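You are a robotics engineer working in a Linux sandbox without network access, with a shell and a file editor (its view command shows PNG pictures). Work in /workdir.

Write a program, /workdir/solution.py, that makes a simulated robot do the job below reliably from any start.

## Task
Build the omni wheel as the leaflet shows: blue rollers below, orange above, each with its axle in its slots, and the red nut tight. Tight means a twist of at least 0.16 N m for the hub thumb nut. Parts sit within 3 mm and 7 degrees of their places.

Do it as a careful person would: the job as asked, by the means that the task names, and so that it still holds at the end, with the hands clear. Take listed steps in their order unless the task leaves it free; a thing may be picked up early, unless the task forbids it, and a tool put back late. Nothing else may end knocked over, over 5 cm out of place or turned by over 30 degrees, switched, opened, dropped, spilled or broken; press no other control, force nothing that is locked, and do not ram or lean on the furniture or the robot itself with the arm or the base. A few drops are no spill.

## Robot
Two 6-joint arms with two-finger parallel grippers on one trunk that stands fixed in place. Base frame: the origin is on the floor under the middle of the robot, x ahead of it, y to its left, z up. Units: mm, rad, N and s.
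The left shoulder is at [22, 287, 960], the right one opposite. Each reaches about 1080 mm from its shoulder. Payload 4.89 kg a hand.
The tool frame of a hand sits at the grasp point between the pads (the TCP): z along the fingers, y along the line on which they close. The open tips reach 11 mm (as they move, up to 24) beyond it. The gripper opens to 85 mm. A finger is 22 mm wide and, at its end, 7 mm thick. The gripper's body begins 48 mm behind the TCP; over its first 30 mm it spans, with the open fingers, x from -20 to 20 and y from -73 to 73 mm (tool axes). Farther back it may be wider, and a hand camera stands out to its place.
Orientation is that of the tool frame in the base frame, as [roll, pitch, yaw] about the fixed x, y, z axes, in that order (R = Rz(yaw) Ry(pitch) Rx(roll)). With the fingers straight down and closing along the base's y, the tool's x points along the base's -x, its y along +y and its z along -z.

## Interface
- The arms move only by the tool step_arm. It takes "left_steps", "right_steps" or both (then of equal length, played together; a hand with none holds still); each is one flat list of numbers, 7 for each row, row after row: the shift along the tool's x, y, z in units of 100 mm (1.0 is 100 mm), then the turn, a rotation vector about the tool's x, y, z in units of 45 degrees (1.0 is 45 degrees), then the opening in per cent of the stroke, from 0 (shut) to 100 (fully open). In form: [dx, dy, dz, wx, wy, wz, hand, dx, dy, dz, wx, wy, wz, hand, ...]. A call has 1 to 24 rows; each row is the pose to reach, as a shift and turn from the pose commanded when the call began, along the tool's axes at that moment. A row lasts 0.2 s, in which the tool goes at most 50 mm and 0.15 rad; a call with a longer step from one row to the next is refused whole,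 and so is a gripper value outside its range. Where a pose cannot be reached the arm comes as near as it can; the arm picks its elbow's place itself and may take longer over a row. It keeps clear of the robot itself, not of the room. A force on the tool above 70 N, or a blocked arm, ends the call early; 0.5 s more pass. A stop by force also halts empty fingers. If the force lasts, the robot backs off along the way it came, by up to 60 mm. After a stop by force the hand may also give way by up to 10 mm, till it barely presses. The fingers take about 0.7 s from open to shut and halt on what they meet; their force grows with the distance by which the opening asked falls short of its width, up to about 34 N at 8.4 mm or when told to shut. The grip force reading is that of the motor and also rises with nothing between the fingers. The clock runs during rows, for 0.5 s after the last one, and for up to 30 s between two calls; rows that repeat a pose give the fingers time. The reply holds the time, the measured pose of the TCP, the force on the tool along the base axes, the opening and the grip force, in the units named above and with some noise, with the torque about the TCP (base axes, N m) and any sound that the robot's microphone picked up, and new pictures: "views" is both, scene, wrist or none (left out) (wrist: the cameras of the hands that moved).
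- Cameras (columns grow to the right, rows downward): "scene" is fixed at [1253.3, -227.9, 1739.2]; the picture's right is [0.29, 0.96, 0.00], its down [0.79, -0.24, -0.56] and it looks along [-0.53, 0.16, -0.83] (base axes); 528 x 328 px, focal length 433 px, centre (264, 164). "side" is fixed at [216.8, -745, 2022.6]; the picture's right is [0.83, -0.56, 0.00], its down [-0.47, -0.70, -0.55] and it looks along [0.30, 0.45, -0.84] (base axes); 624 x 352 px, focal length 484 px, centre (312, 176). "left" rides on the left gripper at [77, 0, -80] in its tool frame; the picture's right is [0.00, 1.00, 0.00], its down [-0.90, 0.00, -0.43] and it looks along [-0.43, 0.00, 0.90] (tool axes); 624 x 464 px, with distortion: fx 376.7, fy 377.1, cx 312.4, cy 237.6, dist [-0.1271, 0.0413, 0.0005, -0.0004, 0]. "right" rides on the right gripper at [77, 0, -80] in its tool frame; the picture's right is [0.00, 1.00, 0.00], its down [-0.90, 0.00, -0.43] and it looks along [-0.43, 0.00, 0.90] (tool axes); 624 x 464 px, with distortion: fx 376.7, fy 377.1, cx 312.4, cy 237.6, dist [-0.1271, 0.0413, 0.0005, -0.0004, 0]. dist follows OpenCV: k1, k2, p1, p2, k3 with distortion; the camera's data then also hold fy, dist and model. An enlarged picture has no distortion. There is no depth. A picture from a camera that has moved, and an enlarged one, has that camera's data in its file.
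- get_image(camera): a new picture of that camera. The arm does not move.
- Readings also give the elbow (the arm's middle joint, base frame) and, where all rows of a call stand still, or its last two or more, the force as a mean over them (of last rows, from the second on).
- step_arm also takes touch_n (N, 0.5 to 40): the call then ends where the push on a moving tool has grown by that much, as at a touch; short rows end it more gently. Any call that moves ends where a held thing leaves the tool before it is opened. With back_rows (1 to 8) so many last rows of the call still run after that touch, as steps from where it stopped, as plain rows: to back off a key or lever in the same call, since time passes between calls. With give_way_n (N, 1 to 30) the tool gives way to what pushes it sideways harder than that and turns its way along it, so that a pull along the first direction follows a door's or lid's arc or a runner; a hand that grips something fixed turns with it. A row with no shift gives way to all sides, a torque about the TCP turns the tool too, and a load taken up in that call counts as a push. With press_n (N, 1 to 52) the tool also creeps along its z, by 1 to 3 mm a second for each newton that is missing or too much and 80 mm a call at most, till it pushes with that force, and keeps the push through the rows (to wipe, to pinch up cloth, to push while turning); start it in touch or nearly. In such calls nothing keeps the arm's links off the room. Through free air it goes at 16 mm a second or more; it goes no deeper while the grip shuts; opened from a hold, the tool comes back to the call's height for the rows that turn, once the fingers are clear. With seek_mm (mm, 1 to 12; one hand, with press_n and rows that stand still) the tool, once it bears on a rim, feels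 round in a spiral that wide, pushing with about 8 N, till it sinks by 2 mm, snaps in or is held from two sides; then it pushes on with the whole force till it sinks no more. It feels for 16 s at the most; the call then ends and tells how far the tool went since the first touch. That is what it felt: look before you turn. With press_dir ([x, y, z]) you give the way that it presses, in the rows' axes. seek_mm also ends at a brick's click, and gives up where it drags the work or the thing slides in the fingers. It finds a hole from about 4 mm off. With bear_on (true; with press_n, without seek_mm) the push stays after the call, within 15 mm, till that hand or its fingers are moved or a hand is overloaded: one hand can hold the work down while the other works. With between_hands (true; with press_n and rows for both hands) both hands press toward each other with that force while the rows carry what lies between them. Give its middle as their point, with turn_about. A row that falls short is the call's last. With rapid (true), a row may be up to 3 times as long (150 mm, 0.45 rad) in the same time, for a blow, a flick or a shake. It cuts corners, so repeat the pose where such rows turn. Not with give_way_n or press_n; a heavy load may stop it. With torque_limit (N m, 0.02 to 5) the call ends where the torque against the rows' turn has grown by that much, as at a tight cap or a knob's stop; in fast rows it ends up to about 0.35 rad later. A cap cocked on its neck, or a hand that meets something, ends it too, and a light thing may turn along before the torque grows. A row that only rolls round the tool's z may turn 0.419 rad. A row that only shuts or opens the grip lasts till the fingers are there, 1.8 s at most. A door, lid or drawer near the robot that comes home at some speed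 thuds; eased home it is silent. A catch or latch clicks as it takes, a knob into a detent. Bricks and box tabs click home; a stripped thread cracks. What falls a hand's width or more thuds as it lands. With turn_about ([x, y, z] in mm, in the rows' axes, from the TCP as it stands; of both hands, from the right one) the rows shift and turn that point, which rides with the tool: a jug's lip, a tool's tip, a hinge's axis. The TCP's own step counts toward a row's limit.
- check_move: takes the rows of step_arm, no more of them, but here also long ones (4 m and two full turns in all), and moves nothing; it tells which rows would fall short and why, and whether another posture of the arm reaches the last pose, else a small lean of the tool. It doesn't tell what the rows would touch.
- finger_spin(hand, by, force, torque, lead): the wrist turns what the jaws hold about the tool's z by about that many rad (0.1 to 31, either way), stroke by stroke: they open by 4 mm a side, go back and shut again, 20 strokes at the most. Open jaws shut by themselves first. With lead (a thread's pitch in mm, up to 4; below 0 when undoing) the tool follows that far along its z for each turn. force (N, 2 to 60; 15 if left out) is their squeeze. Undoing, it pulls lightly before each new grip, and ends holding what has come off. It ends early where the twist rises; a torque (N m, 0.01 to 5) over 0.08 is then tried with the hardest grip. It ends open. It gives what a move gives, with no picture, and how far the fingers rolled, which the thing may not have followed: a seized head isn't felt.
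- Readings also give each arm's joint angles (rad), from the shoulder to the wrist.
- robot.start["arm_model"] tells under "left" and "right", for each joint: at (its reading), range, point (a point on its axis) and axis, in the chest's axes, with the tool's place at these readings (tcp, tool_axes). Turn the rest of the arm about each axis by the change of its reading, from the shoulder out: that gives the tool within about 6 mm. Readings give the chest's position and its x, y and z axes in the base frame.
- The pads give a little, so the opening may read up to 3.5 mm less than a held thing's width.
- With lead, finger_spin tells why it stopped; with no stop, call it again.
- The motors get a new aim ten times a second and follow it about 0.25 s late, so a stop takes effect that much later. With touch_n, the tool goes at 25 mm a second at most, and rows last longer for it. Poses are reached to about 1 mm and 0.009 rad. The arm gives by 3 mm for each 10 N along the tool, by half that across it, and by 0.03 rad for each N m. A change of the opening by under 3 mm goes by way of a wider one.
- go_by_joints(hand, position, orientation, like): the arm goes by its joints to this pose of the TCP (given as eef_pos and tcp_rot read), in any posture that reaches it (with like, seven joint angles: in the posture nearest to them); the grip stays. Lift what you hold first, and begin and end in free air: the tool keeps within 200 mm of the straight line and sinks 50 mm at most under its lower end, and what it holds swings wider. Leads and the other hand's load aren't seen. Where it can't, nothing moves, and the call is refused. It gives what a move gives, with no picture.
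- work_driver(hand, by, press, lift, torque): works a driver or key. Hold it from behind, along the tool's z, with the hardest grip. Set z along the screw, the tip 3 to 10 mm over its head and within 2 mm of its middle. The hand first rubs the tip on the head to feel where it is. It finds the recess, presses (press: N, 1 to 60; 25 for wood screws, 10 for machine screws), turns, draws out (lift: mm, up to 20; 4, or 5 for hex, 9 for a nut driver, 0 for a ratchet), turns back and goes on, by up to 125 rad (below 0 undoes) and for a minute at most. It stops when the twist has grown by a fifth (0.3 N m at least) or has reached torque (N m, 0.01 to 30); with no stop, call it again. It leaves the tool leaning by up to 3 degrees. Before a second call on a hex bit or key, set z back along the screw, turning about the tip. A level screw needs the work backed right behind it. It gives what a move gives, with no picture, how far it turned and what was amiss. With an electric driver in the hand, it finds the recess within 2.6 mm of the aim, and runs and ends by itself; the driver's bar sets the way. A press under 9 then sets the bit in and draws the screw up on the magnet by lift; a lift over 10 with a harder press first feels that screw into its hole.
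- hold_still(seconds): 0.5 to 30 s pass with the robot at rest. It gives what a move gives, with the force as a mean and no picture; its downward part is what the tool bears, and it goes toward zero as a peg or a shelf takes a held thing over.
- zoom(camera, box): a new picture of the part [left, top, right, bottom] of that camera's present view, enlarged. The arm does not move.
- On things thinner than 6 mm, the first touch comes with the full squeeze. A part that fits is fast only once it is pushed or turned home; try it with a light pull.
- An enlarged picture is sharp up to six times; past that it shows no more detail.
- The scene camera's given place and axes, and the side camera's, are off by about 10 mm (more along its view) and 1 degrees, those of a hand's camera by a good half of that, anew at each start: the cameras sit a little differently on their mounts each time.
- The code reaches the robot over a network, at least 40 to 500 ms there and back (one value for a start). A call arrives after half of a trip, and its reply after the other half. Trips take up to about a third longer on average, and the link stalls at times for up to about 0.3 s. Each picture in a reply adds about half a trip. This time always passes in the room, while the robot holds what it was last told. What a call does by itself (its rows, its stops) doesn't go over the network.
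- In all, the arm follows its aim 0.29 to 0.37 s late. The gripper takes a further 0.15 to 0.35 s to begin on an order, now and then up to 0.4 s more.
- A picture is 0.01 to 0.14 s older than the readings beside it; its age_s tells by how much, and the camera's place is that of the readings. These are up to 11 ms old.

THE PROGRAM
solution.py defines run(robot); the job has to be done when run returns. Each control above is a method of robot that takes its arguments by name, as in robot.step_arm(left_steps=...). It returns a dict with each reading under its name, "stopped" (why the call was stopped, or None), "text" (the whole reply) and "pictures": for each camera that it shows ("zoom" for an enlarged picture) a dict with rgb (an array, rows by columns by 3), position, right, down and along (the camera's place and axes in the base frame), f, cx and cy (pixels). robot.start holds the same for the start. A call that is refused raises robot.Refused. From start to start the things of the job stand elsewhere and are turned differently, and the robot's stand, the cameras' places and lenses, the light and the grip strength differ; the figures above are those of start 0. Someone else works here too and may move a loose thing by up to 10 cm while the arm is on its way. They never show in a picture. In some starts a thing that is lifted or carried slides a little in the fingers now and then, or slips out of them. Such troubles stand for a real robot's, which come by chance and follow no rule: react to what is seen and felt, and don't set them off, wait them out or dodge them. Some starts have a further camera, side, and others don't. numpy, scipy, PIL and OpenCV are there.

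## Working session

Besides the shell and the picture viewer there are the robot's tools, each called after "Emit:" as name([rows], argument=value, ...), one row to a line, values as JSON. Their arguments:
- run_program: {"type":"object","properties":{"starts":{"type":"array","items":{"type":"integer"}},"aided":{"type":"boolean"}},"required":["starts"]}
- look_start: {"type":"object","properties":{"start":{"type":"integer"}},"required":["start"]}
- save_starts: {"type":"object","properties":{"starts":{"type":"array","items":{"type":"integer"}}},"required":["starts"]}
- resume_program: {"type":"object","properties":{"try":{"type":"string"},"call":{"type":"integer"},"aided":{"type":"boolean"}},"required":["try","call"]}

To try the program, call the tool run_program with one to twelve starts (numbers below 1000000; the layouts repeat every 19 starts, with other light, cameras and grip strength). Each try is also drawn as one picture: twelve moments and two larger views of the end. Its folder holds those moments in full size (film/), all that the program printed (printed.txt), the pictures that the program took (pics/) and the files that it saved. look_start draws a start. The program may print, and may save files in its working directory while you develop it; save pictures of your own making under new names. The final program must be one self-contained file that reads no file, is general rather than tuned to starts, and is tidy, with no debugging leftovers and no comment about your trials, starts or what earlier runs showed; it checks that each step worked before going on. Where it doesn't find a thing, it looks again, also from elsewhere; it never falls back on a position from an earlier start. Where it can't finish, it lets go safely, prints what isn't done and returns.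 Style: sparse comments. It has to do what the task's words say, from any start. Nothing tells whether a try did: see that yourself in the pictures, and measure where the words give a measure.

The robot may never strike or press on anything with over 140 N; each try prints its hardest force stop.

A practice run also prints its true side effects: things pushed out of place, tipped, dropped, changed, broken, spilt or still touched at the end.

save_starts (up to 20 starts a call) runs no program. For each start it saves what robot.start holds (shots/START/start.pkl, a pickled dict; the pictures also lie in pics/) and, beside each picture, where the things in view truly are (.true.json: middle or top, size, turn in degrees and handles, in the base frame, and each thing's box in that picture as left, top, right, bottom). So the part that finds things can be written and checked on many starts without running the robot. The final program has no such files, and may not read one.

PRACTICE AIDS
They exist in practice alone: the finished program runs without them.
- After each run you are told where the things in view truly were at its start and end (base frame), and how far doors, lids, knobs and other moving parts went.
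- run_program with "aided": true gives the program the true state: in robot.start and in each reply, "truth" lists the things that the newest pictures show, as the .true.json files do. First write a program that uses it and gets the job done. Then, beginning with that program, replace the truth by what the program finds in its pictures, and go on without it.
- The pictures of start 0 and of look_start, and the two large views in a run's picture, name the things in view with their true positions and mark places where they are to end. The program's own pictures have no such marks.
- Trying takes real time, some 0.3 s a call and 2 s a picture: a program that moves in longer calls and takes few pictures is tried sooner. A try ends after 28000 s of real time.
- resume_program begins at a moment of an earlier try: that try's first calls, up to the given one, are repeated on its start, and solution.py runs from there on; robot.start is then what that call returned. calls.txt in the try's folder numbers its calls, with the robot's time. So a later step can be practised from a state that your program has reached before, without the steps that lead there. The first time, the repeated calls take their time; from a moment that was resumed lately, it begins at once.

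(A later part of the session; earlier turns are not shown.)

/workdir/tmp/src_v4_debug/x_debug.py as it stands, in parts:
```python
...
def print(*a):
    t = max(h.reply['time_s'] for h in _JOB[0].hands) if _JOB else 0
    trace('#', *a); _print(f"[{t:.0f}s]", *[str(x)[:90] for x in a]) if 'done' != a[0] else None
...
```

Emit:
run_program(starts=[115,118,119,121,123,125,127,129,131,209,304,477])

```text
start 115: the program ran to its end; ended at 591 s after 342 calls; force stops 0; side effects: none; picture: runs/021_start115/film.png
truly, at the start (base frame, mm): hub plate middle [715.0, -76.0, 776.0], turned 150.0 degrees; black spoke plate middle [839.0, 275.0, 764.0], turned -95.0 degrees; cover plate middle [790.0, -321.0, 758.0], turned -99.0 degrees; blue roller middle [808.0, 64.0, 759.0], turned 125.0 degrees; blue roller middle [643.0, 358.0, 751.0], turned 82.0 degrees; blue roller middle [647.0, -363.0, 759.0], turned 137.0 degrees; blue roller middle [647.0, -422.0, 759.0], turned 179.0 degrees; blue roller middle [846.0, -112.0, 751.0], turned 140.0 degrees; orange roller middle [726.0, 248.0, 759.0], turned -161.0 degrees; orange roller middle [737.0, 53.0, 759.0], turned -75.0 degrees; orange roller middle [844.0, -218.0, 751.0], turned -103.0 degrees; orange roller middle [855.0, -460.0, 759.0], turned -104.0 degrees; orange roller middle [734.0, -473.0, 759.0], turned 159.0 degrees; hub thumb nut middle [641.0, -526.0, 748.0], turned 148.0 degrees; omni cover board middle [748.0, -360.0, 746.0], turned -90.0 degrees; omni spoke board middle [756.0, 176.0, 746.0], turned -92.0 degrees
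truly, at the end (base frame, mm): hub plate middle [717.0, -75.0, 776.0], turned 170.0 degrees; black spoke plate middle [715.0, -75.0, 771.0], turned -118.0 degrees; cover plate middle [716.0, -76.0, 788.0], turned -46.0 degrees; blue roller middle [708.0, -23.0, 752.0], turned 98.0 degrees; blue roller middle [663.0, -67.0, 752.0], turned -10.0 degrees; blue roller middle [690.0, -122.0, 752.0], turned 62.0 degrees; blue roller middle [753.0, -113.0, 752.0], turned 134.0 degrees; blue roller middle [763.0, -52.0, 752.0], turned -154.0 degrees; orange roller middle [741.0, -29.0, 775.0], turned -118.0 degrees; orange roller middle [678.0, -37.0, 775.0], turned -46.0 degrees; orange roller middle [767.0, -84.0, 775.0], turned -10.0 degrees; orange roller middle [668.0, -98.0, 775.0], turned 26.0 degrees; orange roller middle [722.0, -127.0, 775.0], turned 98.0 degrees; hub thumb nut middle [715.0, -75.0, 806.0], turned -146.0 degrees; green lead middle [664.0, 561.0, 743.0]; green plug middle [752.0, 516.0, 746.0], turned -90.0 degrees
The wheel is built and its nut is tight.

start 118: the program ran to its end; ended at 606 s after 330 calls; force stops 0; side effects: none; picture: runs/021_start118/film.png
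truly, at the start (base frame, mm): hub plate middle [649.0, -37.0, 776.0], turned -99.0 degrees; black spoke plate middle [821.0, 136.0, 764.0], turned -2.0 degrees; cover plate middle [813.0, -280.0, 758.0], turned -93.0 degrees; blue roller middle [815.0, 386.0, 751.0], turned -17.0 degrees; blue roller middle [819.0, 290.0, 759.0], turned -33.0 degrees; blue roller middle [762.0, -477.0, 751.0], turned -119.0 degrees; blue roller middle [702.0, -534.0, 751.0], turned 77.0 degrees; blue roller middle [580.0, 181.0, 751.0], turned 143.0 degrees; orange roller middle [570.0, -156.0, 751.0], turned -137.0 degrees; orange roller middle [705.0, 194.0, 759.0], turned 152.0 degrees; orange roller middle [576.0, 102.0, 751.0], turned -90.0 degrees; orange roller middle [563.0, -218.0, 751.0], turned -166.0 degrees; orange roller middle [865.0, -136.0, 751.0], turned -43.0 degrees; hub thumb nut middle [571.0, -392.0, 748.0], turned 151.0 degrees; omni cover board middle [748.0, -310.0, 746.0], turned -90.0 degrees; omni spoke board middle [751.0, 188.0, 746.0], turned -85.0 degrees
truly, at the end (base frame, mm): hub plate middle [651.0, -40.0, 776.0], turned -98.0 degrees; black spoke plate middle [650.0, -42.0, 771.0], turned -26.0 degrees; cover plate middle [650.0, -43.0, 788.0], turned -98.0 degrees; blue roller middle [698.0, -65.0, 752.0], turned 154.0 degrees; blue roller middle [688.0, -4.0, 752.0], turned -134.0 degrees; blue roller middle [643.0, -93.0, 752.0], turned -98.0 degrees; blue roller middle [598.0, -50.0, 752.0], turned -171.0 degrees; blue roller middle [626.0, 6.0, 752.0], turned 118.0 degrees; orange roller middle [614.0, -79.0, 775.0], turned -134.0 degrees; orange roller middle [657.0, 10.0, 775.0], turned 82.0 degrees; orange roller middle [603.0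, -18.0, 775.0], turned 154.0 degrees; orange roller middle [675.0, -88.0, 775.0], turned 118.0 degrees; orange roller middle [702.0, -32.0, 775.0], turned 10.0 degrees; hub thumb nut middle [650.0, -41.0, 806.0], turned 160.0 degrees; green lead middle [664.0, 611.0, 743.0]; omni cover board middle [748.0, -310.0, 746.0], turned -90.0 degrees
The wheel is built and its nut is tight.

start 119: the program ran to its end; ended at 648 s after 349 calls; force stops 0; side effects: none; picture: runs/021_start119/film.png
truly, at the start (base frame, mm): hub plate middle [751.0, 99.0, 776.0], turned -71.0 degrees; black spoke plate middle [695.0, 361.0, 764.0], turned -169.0 degrees; cover plate middle [762.0, -112.0, 758.0], turned -101.0 degrees; blue roller middle [717.0, 565.0, 751.0], turned 19.0 degrees; blue roller middle [681.0, 485.0, 759.0], turned 13.0 degrees; blue roller middle [565.0, 169.0, 751.0], turned -137.0 degrees; blue roller middle [538.0, -196.0, 751.0], turned -11.0 degrees; blue roller middle [589.0, 102.0, 751.0], turned 84.0 degrees; orange roller middle [737.0, 243.0, 759.0], turned 73.0 degrees; orange roller middle [545.0, 337.0, 751.0], turned 123.0 degrees; orange roller middle [815.0, -228.0, 759.0], turned 177.0 degrees; orange roller middle [557.0, -335.0, 751.0], turned 85.0 degrees; orange roller middle [549.0, 29.0, 751.0], turned 5.0 degrees; hub thumb nut middle [696.0, -270.0, 756.0], turned 102.0 degrees; omni cover board middle [719.0, -149.0, 746.0], turned -92.0 degrees; omni spoke board middle [703.0, 359.0, 746.0], turned -92.0 degrees
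truly, at the end (base frame, mm): hub plate middle [712.0, 77.0, 776.0], turned -66.0 degrees; black spoke plate middle [713.0, 75.0, 771.0], turned 150.0 degrees; cover plate middle [713.0, 74.0, 788.0], turned -66.0 degrees; blue roller middle [765.0, 81.0, 752.0], turned 6.0 degrees; blue roller middle [723.0, 127.0, 752.0], turned 78.0 degrees; blue roller middle [674.0, 40.0, 752.0], turned -138.0 degrees; blue roller middle [734.0, 27.0, 752.0], turned -66.0 degrees; blue roller middle [667.0, 102.0, 752.0], turned 150.0 degrees; orange roller middle [691.0, 123.0, 775.0], turned 114.0 degrees; orange roller middle [752.0, 110.0, 775.0], turned 43.0 degrees; orange roller middle [758.0, 49.0, 775.0], turned 150.0 degrees; orange roller middle [702.0, 23.0, 775.0], turned 78.0 degrees; orange roller middle [660.0, 69.0, 775.0], turned 6.0 degrees; hub thumb nut middle [713.0, 75.0, 806.0], turned 144.0 degrees; omni spoke board middle [703.0, 359.0, 746.0], turned -92.0 degrees; green plug middle [702.0, 716.0, 746.0], turned -90.0 degrees
Trying again: the fingers shut to 0 mm on the thumb nut.
The wheel is built and its nut is tight.

start 121: the program ran to its end; ended at 744 s after 385 calls; force stops 0; side effects: none; picture: runs/021_start121/film.png
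truly, at the start (base frame, mm): hub plate middle [922.0, -90.0, 776.0], turned -7.0 degrees; black spoke plate middle [917.0, 141.0, 764.0], turned 108.0 degrees; cover plate middle [933.0, -380.0, 758.0], turned 88.0 degrees; blue roller middle [824.0, 269.0, 759.0], turned -118.0 degrees; blue roller middle [842.0, 0.0, 750.0], turned -95.0 degrees; blue roller middle [876.0, -523.0, 750.0], turned -89.0 degrees; blue roller middle [700.0, -165.0, 751.0], turned 1.0 degrees; blue roller middle [728.0, 369.0, 751.0], turned 168.0 degrees; orange roller middle [680.0, 206.0, 751.0], turned 64.0 degrees; orange roller middle [749.0, 253.0, 758.0], turned 23.0 degrees; orange roller middle [765.0, -183.0, 751.0], turned -130.0 degrees; orange roller middle [792.0, -45.0, 751.0], turned 168.0 degrees; orange roller middle [912.0, -201.0, 751.0], turned -58.0 degrees; hub thumb nut middle [780.0, -527.0, 748.0], turned 106.0 degrees; omni cover board middle [848.0, -360.0, 746.0], turned -90.0 degrees; omni spoke board middle [848.0, 160.0, 746.0], turned -90.0 degrees
truly, at the end (base frame, mm): hub plate middle [736.0, -55.0, 776.0], turned -3.0 degrees; black spoke plate middle [737.0, -55.0, 771.0], turned 69.0 degrees; cover plate middle [736.0, -54.0, 788.0], turned 141.0 degrees; blue roller middle [756.0, -6.0, 752.0], turned -111.0 degrees; blue roller middle [790.0, -58.0, 752.0], turned 177.0 degrees; blue roller middle [693.0, -84.0, 752.0], turned -147.0 degrees; blue roller middle [751.0, -106.0, 752.0], turned -75.0 degrees; blue roller middle [696.0, -22.0, 752.0], turned 141.0 degrees; orange roller middle [781.0, -27.0, 775.0], turned 33.0 degrees; orange roller middle [685.0, -53.0, 775.0], turned -3.0 degrees; orange roller middle [778.0, -88.0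, 775.0], turned -39.0 degrees; orange roller middle [724.0, -4.0, 775.0], turned -75.0 degrees; orange roller middle [718.0, -104.0, 775.0], turned -111.0 degrees; hub thumb nut middle [737.0, -55.0, 806.0], turned 128.0 degrees; green lead middle [764.0, 561.0, 743.0]; omni cover board middle [848.0, -360.0, 746.0], turned -90.0 degrees
The wheel is built and its nut is tight.

start 123: the program ran to its end; ended at 700 s after 358 calls; force stops 0; side effects: none; picture: runs/021_start123/film.png
truly, at the start (base frame, mm): hub plate middle [909.0, -86.0, 776.0], turned -80.0 degrees; black spoke plate middle [854.0, 197.0, 764.0], turned 90.0 degrees; cover plate middle [912.0, -284.0, 758.0], turned -99.0 degrees; blue roller middle [727.0, 49.0, 751.0], turned -25.0 degrees; blue roller middle [683.0, 181.0, 751.0], turned -145.0 degrees; blue roller middle [820.0, -413.0, 759.0], turned -132.0 degrees; blue roller middle [701.0, -301.0, 751.0], turned -163.0 degrees; blue roller middle [934.0, 400.0, 751.0], turned -148.0 degrees; orange roller middle [929.0, 297.0, 759.0], turned -80.0 degrees; orange roller middle [888.0, 32.0, 751.0], turned 180.0 degrees; orange roller middle [751.0, -46.0, 751.0], turned -12.0 degrees; orange roller middle [740.0, -139.0, 751.0], turned -31.0 degrees; orange roller middle [706.0, -507.0, 751.0], turned 158.0 degrees; hub thumb nut middle [924.0, -429.0, 756.0], turned -18.0 degrees; omni spoke board middle [848.0, 210.0, 746.0], turned -90.0 degrees; omni cover board middle [870.0, -322.0, 746.0], turned -90.0 degrees
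truly, at the end (base frame, mm): hub plate middle [752.0, -9.0, 776.0], turned -74.0 degrees; black spoke plate middle [753.0, -10.0, 771.0], turned 70.0 degrees; cover plate middle [753.0, -12.0, 788.0], turned -74.0 degrees; blue roller middle [711.0, 22.0, 752.0], turned -38.0 degrees; blue roller middle [771.0, 39.0, 752.0], turned -110.0 degrees; blue roller middle [709.0, -40.0, 752.0], turned 34.0 degrees; blue roller middle [767.0, -62.0, 752.0], turned -74.0 degrees; blue roller middle [806.0, -13.0, 752.0], turned 178.0 degrees; orange roller middle [738.0, 40.0, 775.0], turned -74.0 degrees; orange roller middle [797.0, 19.0, 775.0], turned -145.0 degrees; orange roller middle [794.0, -43.0, 775.0], turned -38.0 degrees; orange roller middle [735.0, -60.0, 775.0], turned -110.0 degrees; orange roller middle [701.0, -9.0, 775.0], turned 178.0 degrees; hub thumb nut middle [753.0, -11.0, 806.0], turned 16.0 degrees; green lead middle [764.0, 611.0, 743.0]
The wheel is built and its nut is tight.

start 125: the program ran to its end; ended at 689 s after 383 calls; force stops 0; side effects: none; picture: runs/021_start125/film.png
truly, at the start (base frame, mm): hub plate middle [775.0, -29.0, 776.0], turned -94.0 degrees; black spoke plate middle [904.0, 211.0, 764.0], turned -73.0 degrees; cover plate middle [901.0, -230.0, 758.0], turned -67.0 degrees; blue roller middle [700.0, 263.0, 751.0], turned 159.0 degrees; blue roller middle [775.0, 284.0, 759.0], turned -118.0 degrees; blue roller middle [952.0, -459.0, 750.0], turned -30.0 degrees; blue roller middle [946.0, -373.0, 759.0], turned 98.0 degrees; blue roller middle [971.0, -7.0, 751.0], turned 169.0 degrees; orange roller middle [823.0, 366.0, 750.0], turned 110.0 degrees; orange roller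 middle [867.0, 83.0, 759.0], turned -160.0 degrees; orange roller middle [799.0, -514.0, 751.0], turned 113.0 degrees; orange roller middle [969.0, -127.0, 751.0], turned -87.0 degrees; orange roller middle [854.0, -465.0, 751.0], turned 78.0 degrees; hub thumb nut middle [776.0, -239.0, 756.0], turned -80.0 degrees; omni cover board middle [848.0, -310.0, 746.0], turned -90.0 degrees
truly, at the end (base frame, mm): hub plate middle [753.0, -9.0, 776.0], turned -91.0 degrees; black spoke plate middle [753.0, -10.0, 771.0], turned -90.0 degrees; cover plate middle [754.0, -9.0, 788.0], turned 53.0 degrees; blue roller middle [723.0, 33.0, 752.0], turned 125.0 degrees; blue roller middle [785.0, 32.0, 752.0], turned -127.0 degrees; blue roller middle [703.0, -26.0, 752.0], turned 17.0 degrees; blue roller middle [752.0, -62.0, 752.0], turned 89.0 degrees; blue roller middle [803.0, -27.0, 752.0], turned 161.0 degrees; orange roller middle [754.0, 42.0, 775.0], turned 90.0 degrees; orange roller middle [804.0, 6.0, 775.0], turned -162.0 degrees; orange roller middle [704.0, 7.0, 775.0], turned 162.0 degrees; orange roller middle [784.0, -53.0, 775.0], turned -54.0 degrees; orange roller middle [723.0, -53.0, 775.0], turned 53.0 degrees; hub thumb nut middle [753.0, -10.0, 806.0], turned -63.0 degrees; green lead middle [764.0, 611.0, 743.0]; green plug middle [852.0, 566.0, 746.0], turned -90.0 degrees
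Trying again: the cover plate has shifted in the fingers.
The wheel is built and its nut is tight.

start 127: the program ran to its end; ended at 672 s after 384 calls; force stops 0; side effects: none; picture: runs/021_start127/film.png
truly, at the start (base frame, mm): hub plate middle [899.0, -25.0, 776.0], turned -88.0 degrees; black spoke plate middle [959.0, 293.0, 764.0], turned 93.0 degrees; cover plate middle [897.0, -239.0, 758.0], turned 179.0 degrees; blue roller middle [844.0, 357.0, 759.0], turned -95.0 degrees; blue roller middle [972.0, 109.0, 751.0], turned 41.0 degrees; blue roller middle [832.0, -365.0, 759.0], turned 79.0 degrees; blue roller middle [683.0, -392.0, 751.0], turned -146.0 degrees; blue roller middle [744.0, 461.0, 751.0], turned -107.0 degrees; orange roller middle [759.0, -44.0, 751.0], turned 41.0 degrees; orange roller middle [694.0, -18.0, 751.0], turned 81.0 degrees; orange roller middle [672.0, -217.0, 751.0], turned -118.0 degrees; orange roller middle [729.0, 37.0, 751.0], turned 47.0 degrees; orange roller middle [952.0, -351.0, 759.0], turned -157.0 degrees; hub thumb nut middle [905.0, -453.0, 748.0], turned 7.0 degrees; omni cover board middle [846.0, -257.0, 746.0], turned -89.0 degrees
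truly, at the end (base frame, mm): hub plate middle [768.0, 3.0, 776.0], turned -86.0 degrees; black spoke plate middle [768.0, 2.0, 771.0], turned 58.0 degrees; cover plate middle [767.0, 1.0, 788.0], turned -158.0 degrees; blue roller middle [734.0, 42.0, 752.0], turned -50.0 degrees; blue roller middle [796.0, 47.0, 752.0], turned 58.0 degrees; blue roller middle [772.0, -51.0, 752.0], turned 94.0 degrees; blue roller middle [719.0, -18.0, 752.0], turned 22.0 degrees; blue roller middle [819.0, -11.0, 752.0], turned 166.0 degrees; orange roller middle [717.0, 14.0, 775.0], turned 166.0 degrees; orange roller middle [765.0, 54.0, 775.0], turned 94.0 degrees; orange roller middle [802.0, -38.0, 775.0], turned -50.0 degrees; orange roller middle [740.0, -43.0, 775.0], turned 58.0 degrees; orange roller middle [817.0, 22.0, 775.0], turned 22.0 degrees; hub thumb nut middle [768.0, 2.0, 806.0], turned 30.0 degrees; green lead middle [764.0, 661.0, 743.0]
The wheel is built and its nut is tight.

start 129: the program ran to its end; ended at 681 s after 376 calls; force stops 0; side effects: none; picture: runs/021_start129/film.png
truly, at the start (base frame, mm): hub plate middle [811.0, 4.0, 776.0], turned -84.0 degrees; black spoke plate middle [839.0, 399.0, 764.0], turned -85.0 degrees; cover plate middle [797.0, -196.0, 758.0], turned -153.0 degrees; blue roller middle [579.0, 36.0, 751.0], turned 135.0 degrees; blue roller middle [727.0, 244.0, 759.0], turned 172.0 degrees; blue roller middle [657.0, -47.0, 751.0], turned 25.0 degrees; blue roller middle [573.0, -250.0, 751.0], turned 151.0 degrees; blue roller middle [706.0, 44.0, 751.0], turned -7.0 degrees; orange roller middle [708.0, 151.0, 750.0], turned -118.0 degrees; orange roller middle [590.0, 432.0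, 751.0], turned -156.0 degrees; orange roller middle [588.0, -374.0, 751.0], turned 156.0 degrees; orange roller middle [676.0, -491.0, 751.0], turned -45.0 degrees; orange roller middle [811.0, -459.0, 751.0], turned 71.0 degrees; hub thumb nut middle [633.0, -126.0, 753.0], turned -88.0 degrees; omni cover board middle [748.0, -260.0, 746.0], turned -90.0 degrees; omni spoke board middle [764.0, 306.0, 746.0], turned -92.0 degrees
truly, at the end (base frame, mm): hub plate middle [757.0, 11.0, 776.0], turned -71.0 degrees; black spoke plate middle [758.0, 10.0, 771.0], turned -70.0 degrees; cover plate middle [756.0, 9.0, 788.0], turned -143.0 degrees; blue roller middle [774.0, -40.0, 752.0], turned 109.0 degrees; blue roller middle [773.0, 60.0, 752.0], turned -107.0 degrees; blue roller middle [715.0, -22.0, 752.0], turned 37.0 degrees; blue roller middle [810.0, 11.0, 752.0], turned -179.0 degrees; blue roller middle [715.0, 40.0, 752.0], turned 145.0 degrees; orange roller middle [741.0, 60.0, 775.0], turned -70.0 degrees; orange roller middle [705.0, 8.0, 775.0], turned -178.0 degrees; orange roller middle [743.0, -41.0, 775.0], turned 73.0 degrees; orange roller middle [799.0, 43.0, 775.0], turned 38.0 degrees; orange roller middle [801.0, -19.0, 775.0], turned 145.0 degrees; hub thumb nut middle [758.0, 10.0, 806.0], turned -113.0 degrees; green lead middle [664.0, 661.0, 743.0]; omni spoke board middle [764.0, 306.0, 746.0], turned -92.0 degrees
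The wheel is built and its nut is tight.

start 131: the program ran to its end; ended at 632 s after 332 calls; force stops 0; side effects: none; picture: runs/021_start131/film.png
truly, at the start (base frame, mm): hub plate middle [741.0, -35.0, 776.0], turned -73.0 degrees; black spoke plate middle [895.0, 348.0, 764.0], turned -92.0 degrees; cover plate middle [963.0, -354.0, 758.0], turned -47.0 degrees; blue roller middle [692.0, 398.0, 751.0], turned -92.0 degrees; blue roller middle [795.0, 440.0, 751.0], turned -78.0 degrees; blue roller middle [937.0, -47.0, 751.0], turned -12.0 degrees; blue roller middle [877.0, -112.0, 751.0], turned 114.0 degrees; blue roller middle [688.0, 151.0, 751.0], turned -35.0 degrees; orange roller middle [770.0, 91.0, 751.0], turned 157.0 degrees; orange roller middle [752.0, 186.0, 759.0], turned 29.0 degrees; orange roller middle [901.0, 24.0, 751.0], turned 7.0 degrees; orange roller middle [697.0, -314.0, 751.0], turned 36.0 degrees; orange roller middle [677.0, -251.0, 751.0], turned -91.0 degrees; hub thumb nut middle [965.0, -107.0, 748.0], turned -115.0 degrees; omni spoke board middle [848.0, 260.0, 746.0], turned -90.0 degrees; omni cover board middle [857.0, -264.0, 746.0], turned -88.0 degrees
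truly, at the end (base frame, mm): hub plate middle [744.0, -29.0, 776.0], turned -75.0 degrees; black spoke plate middle [744.0, -30.0, 771.0], turned -147.0 degrees; cover plate middle [746.0, -30.0, 788.0], turned -3.0 degrees; blue roller middle [703.0, 3.0, 752.0], turned -39.0 degrees; blue roller middle [700.0, -59.0, 752.0], turned -147.0 degrees; blue roller middle [758.0, -81.0, 752.0], turned -75.0 degrees; blue roller middle [797.0, -34.0, 752.0], turned 177.0 degrees; blue roller middle [763.0, 19.0, 752.0], turned -111.0 degrees; orange roller middle [731.0, 20.0, 775.0], turned 106.0 degrees; orange roller middle [692.0, -27.0, 775.0], turned -2.0 degrees; orange roller middle [788.0, -1.0, 775.0], turned 33.0 degrees; orange roller middle [785.0, -64.0, 775.0], turned 141.0 degrees; orange roller middle [725.0, -79.0, 775.0], turned -111.0 degrees; hub thumb nut middle [745.0, -30.0, 806.0], turned -82.0 degrees; green lead middle [764.0, 661.0, 743.0]
The wheel is built and its nut is tight.

start 209: the program ran to its end; ended at 643 s after 356 calls; force stops 0; side effects: none; picture: runs/021_start209/film.png
truly, at the start (base frame, mm): hub plate middle [799.0, -33.0, 776.0], turned -133.0 degrees; black spoke plate middle [876.0, 294.0, 764.0], turned 119.0 degrees; cover plate middle [836.0, -262.0, 758.0], turned -109.0 degrees; blue roller middle [650.0, 139.0, 751.0], turned 6.0 degrees; blue roller middle [908.0, 127.0, 759.0], turned -117.0 degrees; blue roller middle [757.0, -545.0, 751.0], turned 139.0 degrees; blue roller middle [656.0, -417.0, 750.0], turned -53.0 degrees; blue roller middle [822.0, 148.0, 759.0], turned -106.0 degrees; orange roller middle [658.0, -141.0, 751.0], turned -17.0 degrees; orange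 roller middle [661.0, 84.0, 751.0], turned 110.0 degrees; orange roller middle [631.0, -285.0, 751.0], turned 160.0 degrees; orange roller middle [696.0, -314.0, 759.0], turned -110.0 degrees; orange roller middle [813.0, -427.0, 759.0], turned 87.0 degrees; hub thumb nut middle [636.0, -353.0, 748.0], turned -90.0 degrees; omni cover board middle [790.0, -332.0, 746.0], turned -89.0 degrees; omni spoke board middle [817.0, 259.0, 746.0], turned -96.0 degrees
truly, at the end (base frame, mm): hub plate middle [758.0, -9.0, 776.0], turned -130.0 degrees; black spoke plate middle [757.0, -10.0, 771.0], turned 86.0 degrees; cover plate middle [758.0, -11.0, 788.0], turned -57.0 degrees; blue roller middle [708.0, 10.0, 752.0], turned -22.0 degrees; blue roller middle [808.0, 4.0, 752.0], turned -166.0 degrees; blue roller middle [786.0, -54.0, 752.0], turned 122.0 degrees; blue roller middle [724.0, -51.0, 752.0], turned -130.0 degrees; blue roller middle [761.0, 43.0, 752.0], turned -94.0 degrees; orange roller middle [754.0, -62.0, 775.0], turned -93.0 degrees; orange roller middle [729.0, 35.0, 775.0], turned 123.0 degrees; orange roller middle [706.0, -23.0, 775.0], turned -165.0 degrees; orange roller middle [806.0, -29.0, 775.0], turned -21.0 degrees; orange roller middle [791.0, 30.0, 775.0], turned 51.0 degrees; hub thumb nut middle [757.0, -10.0, 806.0], turned -37.0 degrees; green lead middle [714.0, 611.0, 743.0]; omni cover board middle [790.0, -332.0, 746.0], turned -89.0 degrees
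The wheel is built and its nut is tight.

start 304: the program ran to its end; ended at 733 s after 394 calls; force stops 0; side effects: none; picture: runs/021_start304/film.png
truly, at the start (base frame, mm): hub plate middle [799.0, -33.0, 776.0], turned -133.0 degrees; black spoke plate middle [876.0, 294.0, 764.0], turned 119.0 degrees; cover plate middle [836.0, -262.0, 758.0], turned -109.0 degrees; blue roller middle [650.0, 139.0, 751.0], turned 6.0 degrees; blue roller middle [908.0, 127.0, 759.0], turned -117.0 degrees; blue roller middle [757.0, -545.0, 751.0], turned 139.0 degrees; blue roller middle [656.0, -417.0, 750.0], turned -53.0 degrees; blue roller middle [822.0, 148.0, 759.0], turned -106.0 degrees; orange roller middle [658.0, -141.0, 751.0], turned -17.0 degrees; orange roller middle [661.0, 84.0, 751.0], turned 110.0 degrees; orange roller middle [631.0, -285.0, 751.0], turned 160.0 degrees; orange roller middle [696.0, -314.0, 759.0], turned -110.0 degrees; orange roller middle [813.0, -427.0, 759.0], turned 87.0 degrees; hub thumb nut middle [636.0, -353.0, 748.0], turned -90.0 degrees; omni cover board middle [790.0, -332.0, 746.0], turned -89.0 degrees; omni spoke board middle [817.0, 259.0, 746.0], turned -96.0 degrees
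truly, at the end (base frame, mm): hub plate middle [752.0, -14.0, 776.0], turned -115.0 degrees; black spoke plate middle [751.0, -16.0, 771.0], turned 101.0 degrees; cover plate middle [752.0, -17.0, 788.0], turned -43.0 degrees; blue roller middle [699.0, -9.0, 752.0], turned -7.0 degrees; blue roller middle [797.0, 10.0, 752.0], turned -151.0 degrees; blue roller middle [729.0, -63.0, 752.0], turned 65.0 degrees; blue roller middle [789.0, -52.0, 752.0], turned -43.0 degrees; blue roller middle [741.0, 36.0, 752.0], turned -79.0 degrees; orange roller middle [761.0, -67.0, 775.0], turned -79.0 degrees; orange roller middle [713.0, 21.0, 775.0], turned 137.0 degrees; orange roller middle [705.0, -41.0, 775.0], turned -152.0 degrees; orange roller middle [802.0, -22.0, 775.0], turned -7.0 degrees; orange roller middle [773.0, 32.0, 775.0], turned 64.0 degrees; hub thumb nut middle [751.0, -16.0, 806.0], turned -25.0 degrees; green lead middle [714.0, 611.0, 743.0]; omni cover board middle [790.0, -332.0, 746.0], turned -89.0 degrees
Trying again: trouble with the hub plate: stopped in row 6 (right hand): the held thing left the tool; the commanded pose is now the measured one.
Trying again: trouble with the blue roller: stopped in row 24 (right hand): the held thing left the tool; the commanded pose is now the measured one.
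The wheel is built and its nut is tight.

start 477: the program ran to its end; ended at 730 s after 351 calls; force stops 0; side effects: none; picture: runs/021_start477/film.png
truly, at the start (base frame, mm): hub plate middle [845.0, 63.0, 776.0], turned 67.0 degrees; black spoke plate middle [973.0, 370.0, 763.0], turned 6.0 degrees; cover plate middle [890.0, -171.0, 758.0], turned -99.0 degrees; blue roller middle [877.0, 332.0, 759.0], turned -177.0 degrees; blue roller middle [698.0, 419.0, 751.0], turned -3.0 degrees; blue roller middle [836.0, -367.0, 750.0], turned -122.0 degrees; blue roller middle [690.0, -364.0, 751.0], turned 22.0 degrees; blue roller middle [693.0, 178.0, 751.0], turned -37.0 degrees; orange roller middle [879.0, 481.0, 751.0], turned 113.0 degrees; orange roller middle [714.0, 287.0, 751.0], turned 64.0 degrees; orange roller middle [706.0, 31.0, 751.0], turned 177.0 degrees; orange roller middle [813.0, -60.0, 751.0], turned -30.0 degrees; orange roller middle [1011.0, -338.0, 751.0], turned -117.0 degrees; hub thumb nut middle [680.0, -182.0, 748.0], turned 85.0 degrees; omni cover board middle [848.0, -210.0, 746.0], turned -90.0 degrees; omni spoke board middle [851.0, 306.0, 746.0], turned -89.0 degrees
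truly, at the end (base frame, mm): hub plate middle [756.0, 15.0, 776.0], turned 75.0 degrees; black spoke plate middle [756.0, 17.0, 771.0], turned 3.0 degrees; cover plate middle [757.0, 15.0, 788.0], turned -69.0 degrees; blue roller middle [770.0, 68.0, 752.0], turned -105.0 degrees; blue roller middle [809.0, 20.0, 752.0], turned -177.0 degrees; blue roller middle [715.0, -17.0, 752.0], turned 39.0 degrees; blue roller middle [775.0, -33.0, 752.0], turned 111.0 degrees; blue roller middle [712.0, 46.0, 752.0], turned -33.0 degrees; orange roller middle [704.0, 14.0, 775.0], turned 3.0 degrees; orange roller middle [738.0, 66.0, 775.0], turned 111.0 degrees; orange roller middle [743.0, -34.0, 775.0], turned -106.0 degrees; orange roller middle [801.0, -12.0, 775.0], turned -33.0 degrees; orange roller middle [797.0, 50.0, 775.0], turned 39.0 degrees; hub thumb nut middle [756.0, 17.0, 806.0], turned 53.0 degrees
The wheel is built and its nut is tight.
```

```bash
cd /workdir && md5sum solution.py && ls -d runs/021_* && ls runs/021_start304 runs/021_start304/film && for d in runs/021_*; do echo "== $d"; cut -c1-200 $d/printed.txt; done
```

```text
8db2dd3c9d84b312e73a6120be5b2373  solution.py
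runs/021_start115
runs/021_start118
runs/021_start119
runs/021_start121
runs/021_start123
runs/021_start125
runs/021_start127
runs/021_start129
runs/021_start131
runs/021_start209
runs/021_start304
runs/021_start477
runs/021_start304:
calls.txt
film
film.png
pics
printed.txt
solution.py

runs/021_start304/film:
00_0s.png
01_40s.png
02_63s.png
03_98s.png
04_124s.png
05_175s.png
06_219s.png
07_307s.png
08_382s.png
09_531s.png
10_627s.png
11_733s.png
== runs/021_start115
The wheel is built and its nut is tight.
== runs/021_start118
The wheel is built and its nut is tight.
== runs/021_start119
Trying again: the fingers shut to 0 mm on the thumb nut.
The wheel is built and its nut is tight.
== runs/021_start121
The wheel is built and its nut is tight.
== runs/021_start123
The wheel is built and its nut is tight.
== runs/021_start125
Trying again: the cover plate has shifted in the fingers.
The wheel is built and its nut is tight.
== runs/021_start127
The wheel is built and its nut is tight.
== runs/021_start129
The wheel is built and its nut is tight.
== runs/021_start131
The wheel is built and its nut is tight.
== runs/021_start209
The wheel is built and its nut is tight.
== runs/021_start304
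Trying again: trouble with the hub plate: stopped in row 6 (right hand): the held thing left the tool; the commanded pose is now the measured one.
Trying again: trouble with the blue roller: stopped in row 24 (right hand): the held thing left the tool; the commanded pose is now the measured one.
The wheel is built and its nut is tight.
== runs/021_start477
The wheel is built and its nut is tight.
```

View /workdir/runs/021_start304/film.png

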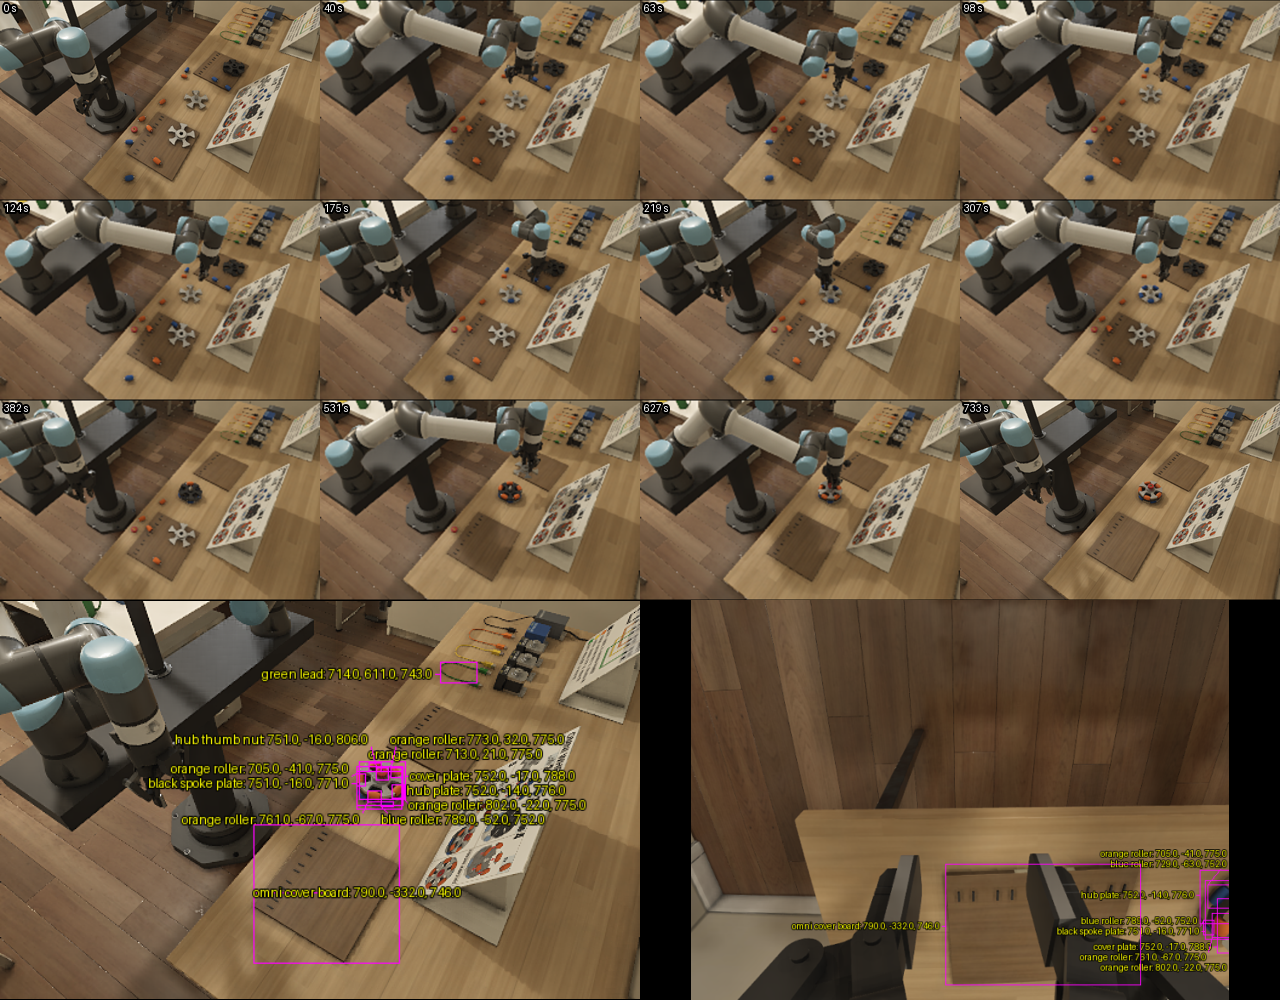

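View /workdir/runs/021_start119/film.png

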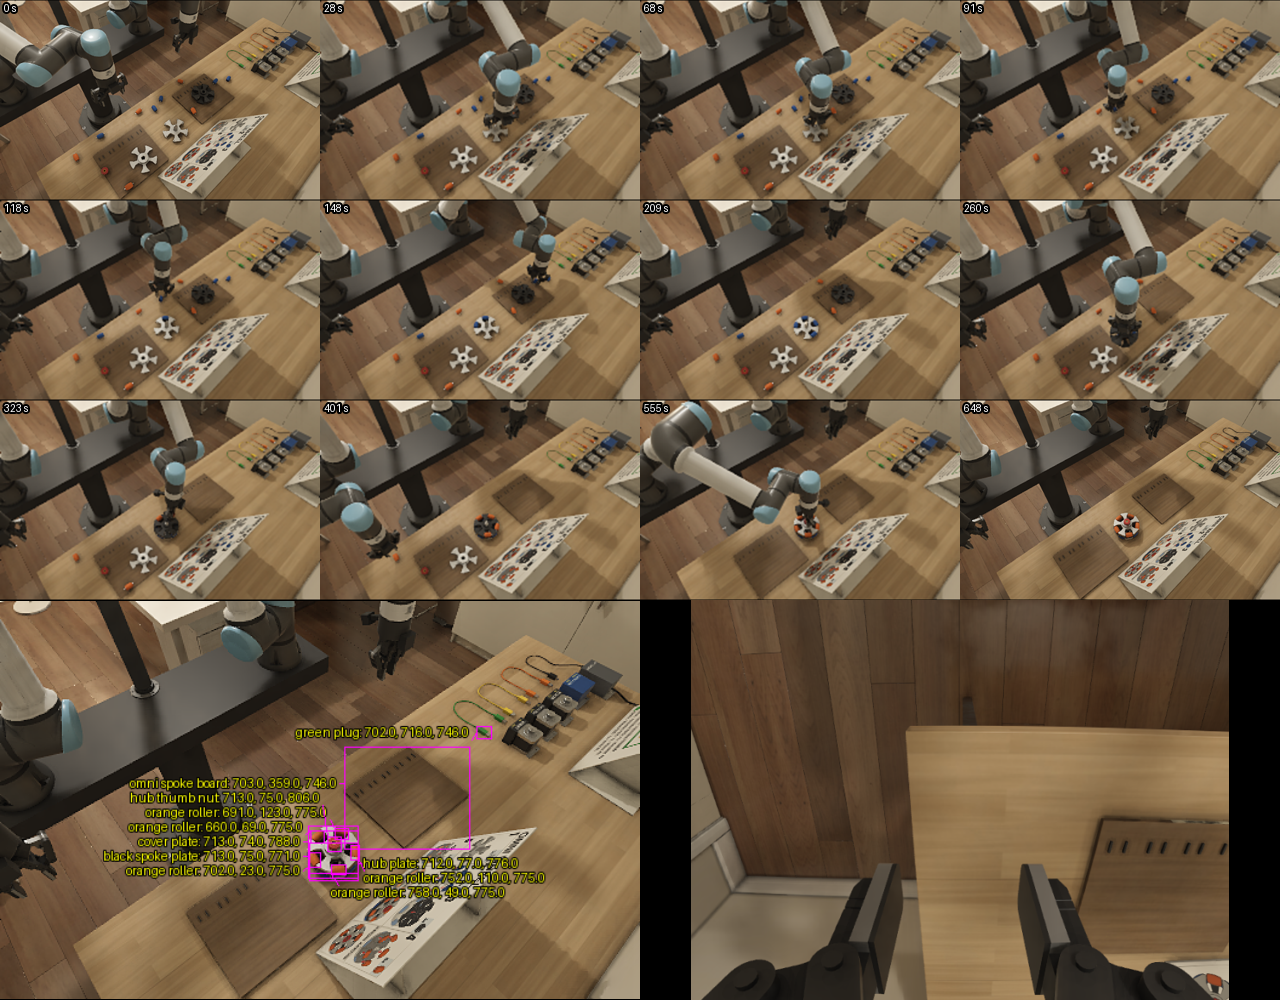

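```bash
cd /workdir && cat > tmp/check021.py <<'EOF'
import numpy as np
# true end places as reported by run_program: hub turn, spoke turn, cover turn, nut xy, blue (x,y,turn), orange (x,y,turn)
D={
115:(170,-118,-46,(715,-75),[(708,-23,98),(663,-67,-10),(690,-122,62),(753,-113,134),(763,-52,-154)],[(741,-29,-118),(678,-37,-46),(767,-84,-10),(668,-98,26),(722,-127,98)]),
118:(-98,-26,-98,(650,-41),[(698,-65,154),(688,-4,-134),(643,-93,-98),(598,-50,-171),(626,6,118)],[(614,-79,-134),(657,10,82),(603,-18,154),(675,-88,118),(702,-32,10)]),
119:(-66,150,-66,(713,75),[(765,81,6),(723,127,78),(674,40,-138),(734,27,-66),(667,102,150)],[(691,123,114),(752,110,43),(758,49,150),(702,23,78),(660,69,6)]),
121:(-3,69,141,(737,-55),[(756,-6,-111),(790,-58,177),(693,-84,-147),(751,-106,-75),(696,-22,141)],[(781,-27,33),(685,-53,-3),(778,-88,-39),(724,-4,-75),(718,-104,-111)]),
123:(-74,70,-74,(753,-11),[(711,22,-38),(771,39,-110),(709,-40,34),(767,-62,-74),(806,-13,178)],[(738,40,-74),(797,19,-145),(794,-43,-38),(735,-60,-110),(701,-9,178)]),
125:(-91,-90,53,(753,-10),[(723,33,125),(785,32,-127),(703,-26,17),(752,-62,89),(803,-27,161)],[(754,42,90),(804,6,-162),(704,7,162),(784,-53,-54),(723,-53,53)]),
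127:(-86,58,-158,(768,2),[(734,42,-50),(796,47,58),(772,-51,94),(719,-18,22),(819,-11,166)],[(717,14,166),(765,54,94),(802,-38,-50),(740,-43,58),(817,22,22)]),
129:(-71,-70,-143,(758,10),[(774,-40,109),(773,60,-107),(715,-22,37),(810,11,-179),(715,40,145)],[(741,60,-70),(705,8,-178),(743,-41,73),(799,43,38),(801,-19,145)]),
131:(-75,-147,-3,(745,-30),[(703,3,-39),(700,-59,-147),(758,-81,-75),(797,-34,177),(763,19,-111)],[(731,20,106),(692,-27,-2),(788,-1,33),(785,-64,141),(725,-79,-111)]),
209:(-130,86,-57,(757,-10),[(708,10,-22),(808,4,-166),(786,-54,122),(724,-51,-130),(761,43,-94)],[(754,-62,-93),(729,35,123),(706,-23,-165),(806,-29,-21),(791,30,51)]),
304:(-115,101,-43,(751,-16),[(699,-9,-7),(797,10,-151),(729,-63,65),(789,-52,-43),(741,36,-79)],[(761,-67,-79),(713,21,137),(705,-41,-152),(802,-22,-7),(773,32,64)]),
477:(75,3,-69,(756,17),[(770,68,-105),(809,20,-177),(715,-17,39),(775,-33,111),(712,46,-33)],[(704,14,3),(738,66,111),(743,-34,-106),(801,-12,-33),(797,50,39)]),
}
w=lambda a,p:(a+p/2)%p-p/2
for s,(h,sp,c,n,B,O) in D.items():
    dp=[];da=[];ok=True
    for rs,off in((B,0),(O,36)):
        ang=h+off+72*np.arange(5); seats=np.array(n)+52.5*np.c_[np.cos(np.radians(ang)),np.sin(np.radians(ang))]
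        ks=[]
        for x,y,t in rs:
            d=np.linalg.norm(seats-(x,y),axis=1);k=d.argmin();ks.append(k);dp.append(d[k]);da.append(abs(w(t-ang[k],180)))
        ok&=len(set(ks))==5
    print(s,'all pockets filled',ok,'worst roller %.1f mm %.0f deg'%(max(dp),max(da)),'plates off by',w(sp-h,72),w(c-h,72),'deg')
EOF
python3 tmp/check021.py; echo; tail -32 runs/021_start304/calls.txt | cut -c1-260; ls runs/021_start304/pics | tail -6
```

```text
115 all pockets filled True worst roller 1.5 mm 0 deg plates off by 0.0 0.0 deg
118 all pockets filled True worst roller 1.7 mm 1 deg plates off by 0.0 0.0 deg
119 all pockets filled True worst roller 1.1 mm 1 deg plates off by 0.0 0.0 deg
121 all pockets filled True worst roller 0.9 mm 0 deg plates off by 0.0 0.0 deg
123 all pockets filled True worst roller 0.9 mm 1 deg plates off by 0.0 0.0 deg
125 all pockets filled True worst roller 1.9 mm 1 deg plates off by 1.0 0.0 deg
127 all pockets filled True worst roller 0.8 mm 0 deg plates off by 0.0 0.0 deg
129 all pockets filled True worst roller 1.7 mm 1 deg plates off by 1.0 0.0 deg
131 all pockets filled True worst roller 1.3 mm 1 deg plates off by 0.0 0.0 deg
209 all pockets filled True worst roller 1.3 mm 1 deg plates off by 0.0 1.0 deg
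304 all pockets filled True worst roller 1.3 mm 1 deg plates off by 0.0 0.0 deg
477 all pockets filled True worst roller 1.1 mm 1 deg plates off by 0.0 0.0 deg

363 674.9 s step_arm
364 676.9 s step_arm
365 681.1 s step_arm
366 683.0 s step_arm
367 684.8 s step_arm
368 688.6 s step_arm
369 690.3 s step_arm
370 692.1 s step_arm
371 694.0 s step_arm
372 695.6 s step_arm
373 697.4 s step_arm
374 699.7 s step_arm
375 701.4 s step_arm
376 702.8 s step_arm
377 704.2 s step_arm
378 705.7 s step_arm
379 707.1 s step_arm
380 708.5 s step_arm
381 710.0 s step_arm
382 711.4 s step_arm
383 712.8 s step_arm
384 714.4 s step_arm
385 715.8 s step_arm
386 717.2 s step_arm
387 719.1 s step_arm
388 721.1 s step_arm
389 722.8 s step_arm
390 727.4 s step_arm
391 727.6 s zoom
392 729.0 s step_arm
393 729.2 s zoom
394 733.1 s step_arm
377_zoom.json
377_zoom.png
442_zoom.json
442_zoom.png
444_zoom.json
444_zoom.png
```

```bash
cd /workdir && python3 - <<'EOF'
import glob,os
from PIL import Image,ImageDraw
ds=sorted(glob.glob('runs/021_*'))
W,H=400,298
m=Image.new('RGB',(4*W,3*H))
for i,d in enumerate(ds):
    ps=sorted(glob.glob(d+'/pics/*.png'),key=lambda p:int(os.path.basename(p).split('_')[0]))
    im=Image.open(ps[-1]).convert('RGB').resize((W,H),Image.LANCZOS)
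    ImageDraw.Draw(im).text((4,4),d[9:]+' '+os.path.basename(ps[-1]),fill=(255,255,0))
    m.paste(im,((i%4)*W,(i//4)*H))
m.save('tmp/final_wheels.png')
EOF
```

```text
(no output)
```

View /workdir/tmp/final_wheels.png

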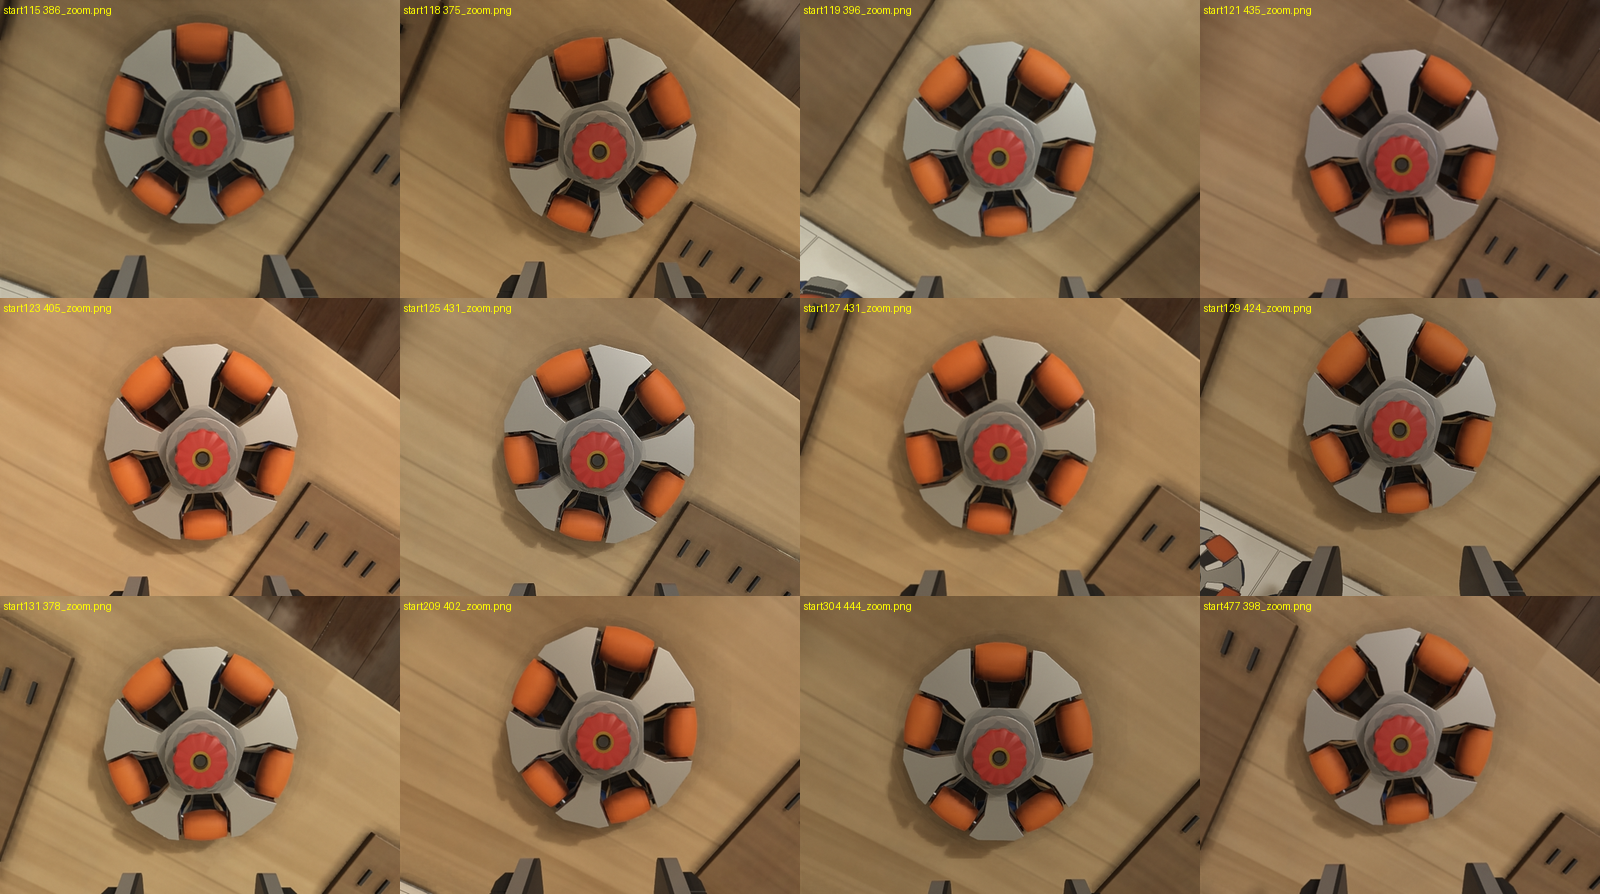

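```bash
cd /workdir && md5sum solution.py runs/021_start115/solution.py runs/021_start477/solution.py && python3 - <<'EOF'
import glob,os
from PIL import Image,ImageDraw
for s,n in ((119,20),(125,30)):
    ps=sorted(glob.glob(f'runs/021_start{s}/pics/*.png'),key=lambda p:int(os.path.basename(p).split('_')[0]))[-n:]
    W,H,C=300,223,5
    m=Image.new('RGB',(C*W,-(-n//C)*H))
    for i,p in enumerate(ps):
        im=Image.open(p).convert('RGB').resize((W,H),Image.LANCZOS)
        ImageDraw.Draw(im).text((4,4),os.path.basename(p),fill=(255,255,0))
        m.paste(im,((i%C)*W,(i//C)*H))
    m.save(f'tmp/retry{s}.png')
EOF
```

```text
8db2dd3c9d84b312e73a6120be5b2373  solution.py
8db2dd3c9d84b312e73a6120be5b2373  runs/021_start115/solution.py
8db2dd3c9d84b312e73a6120be5b2373  runs/021_start477/solution.py
```

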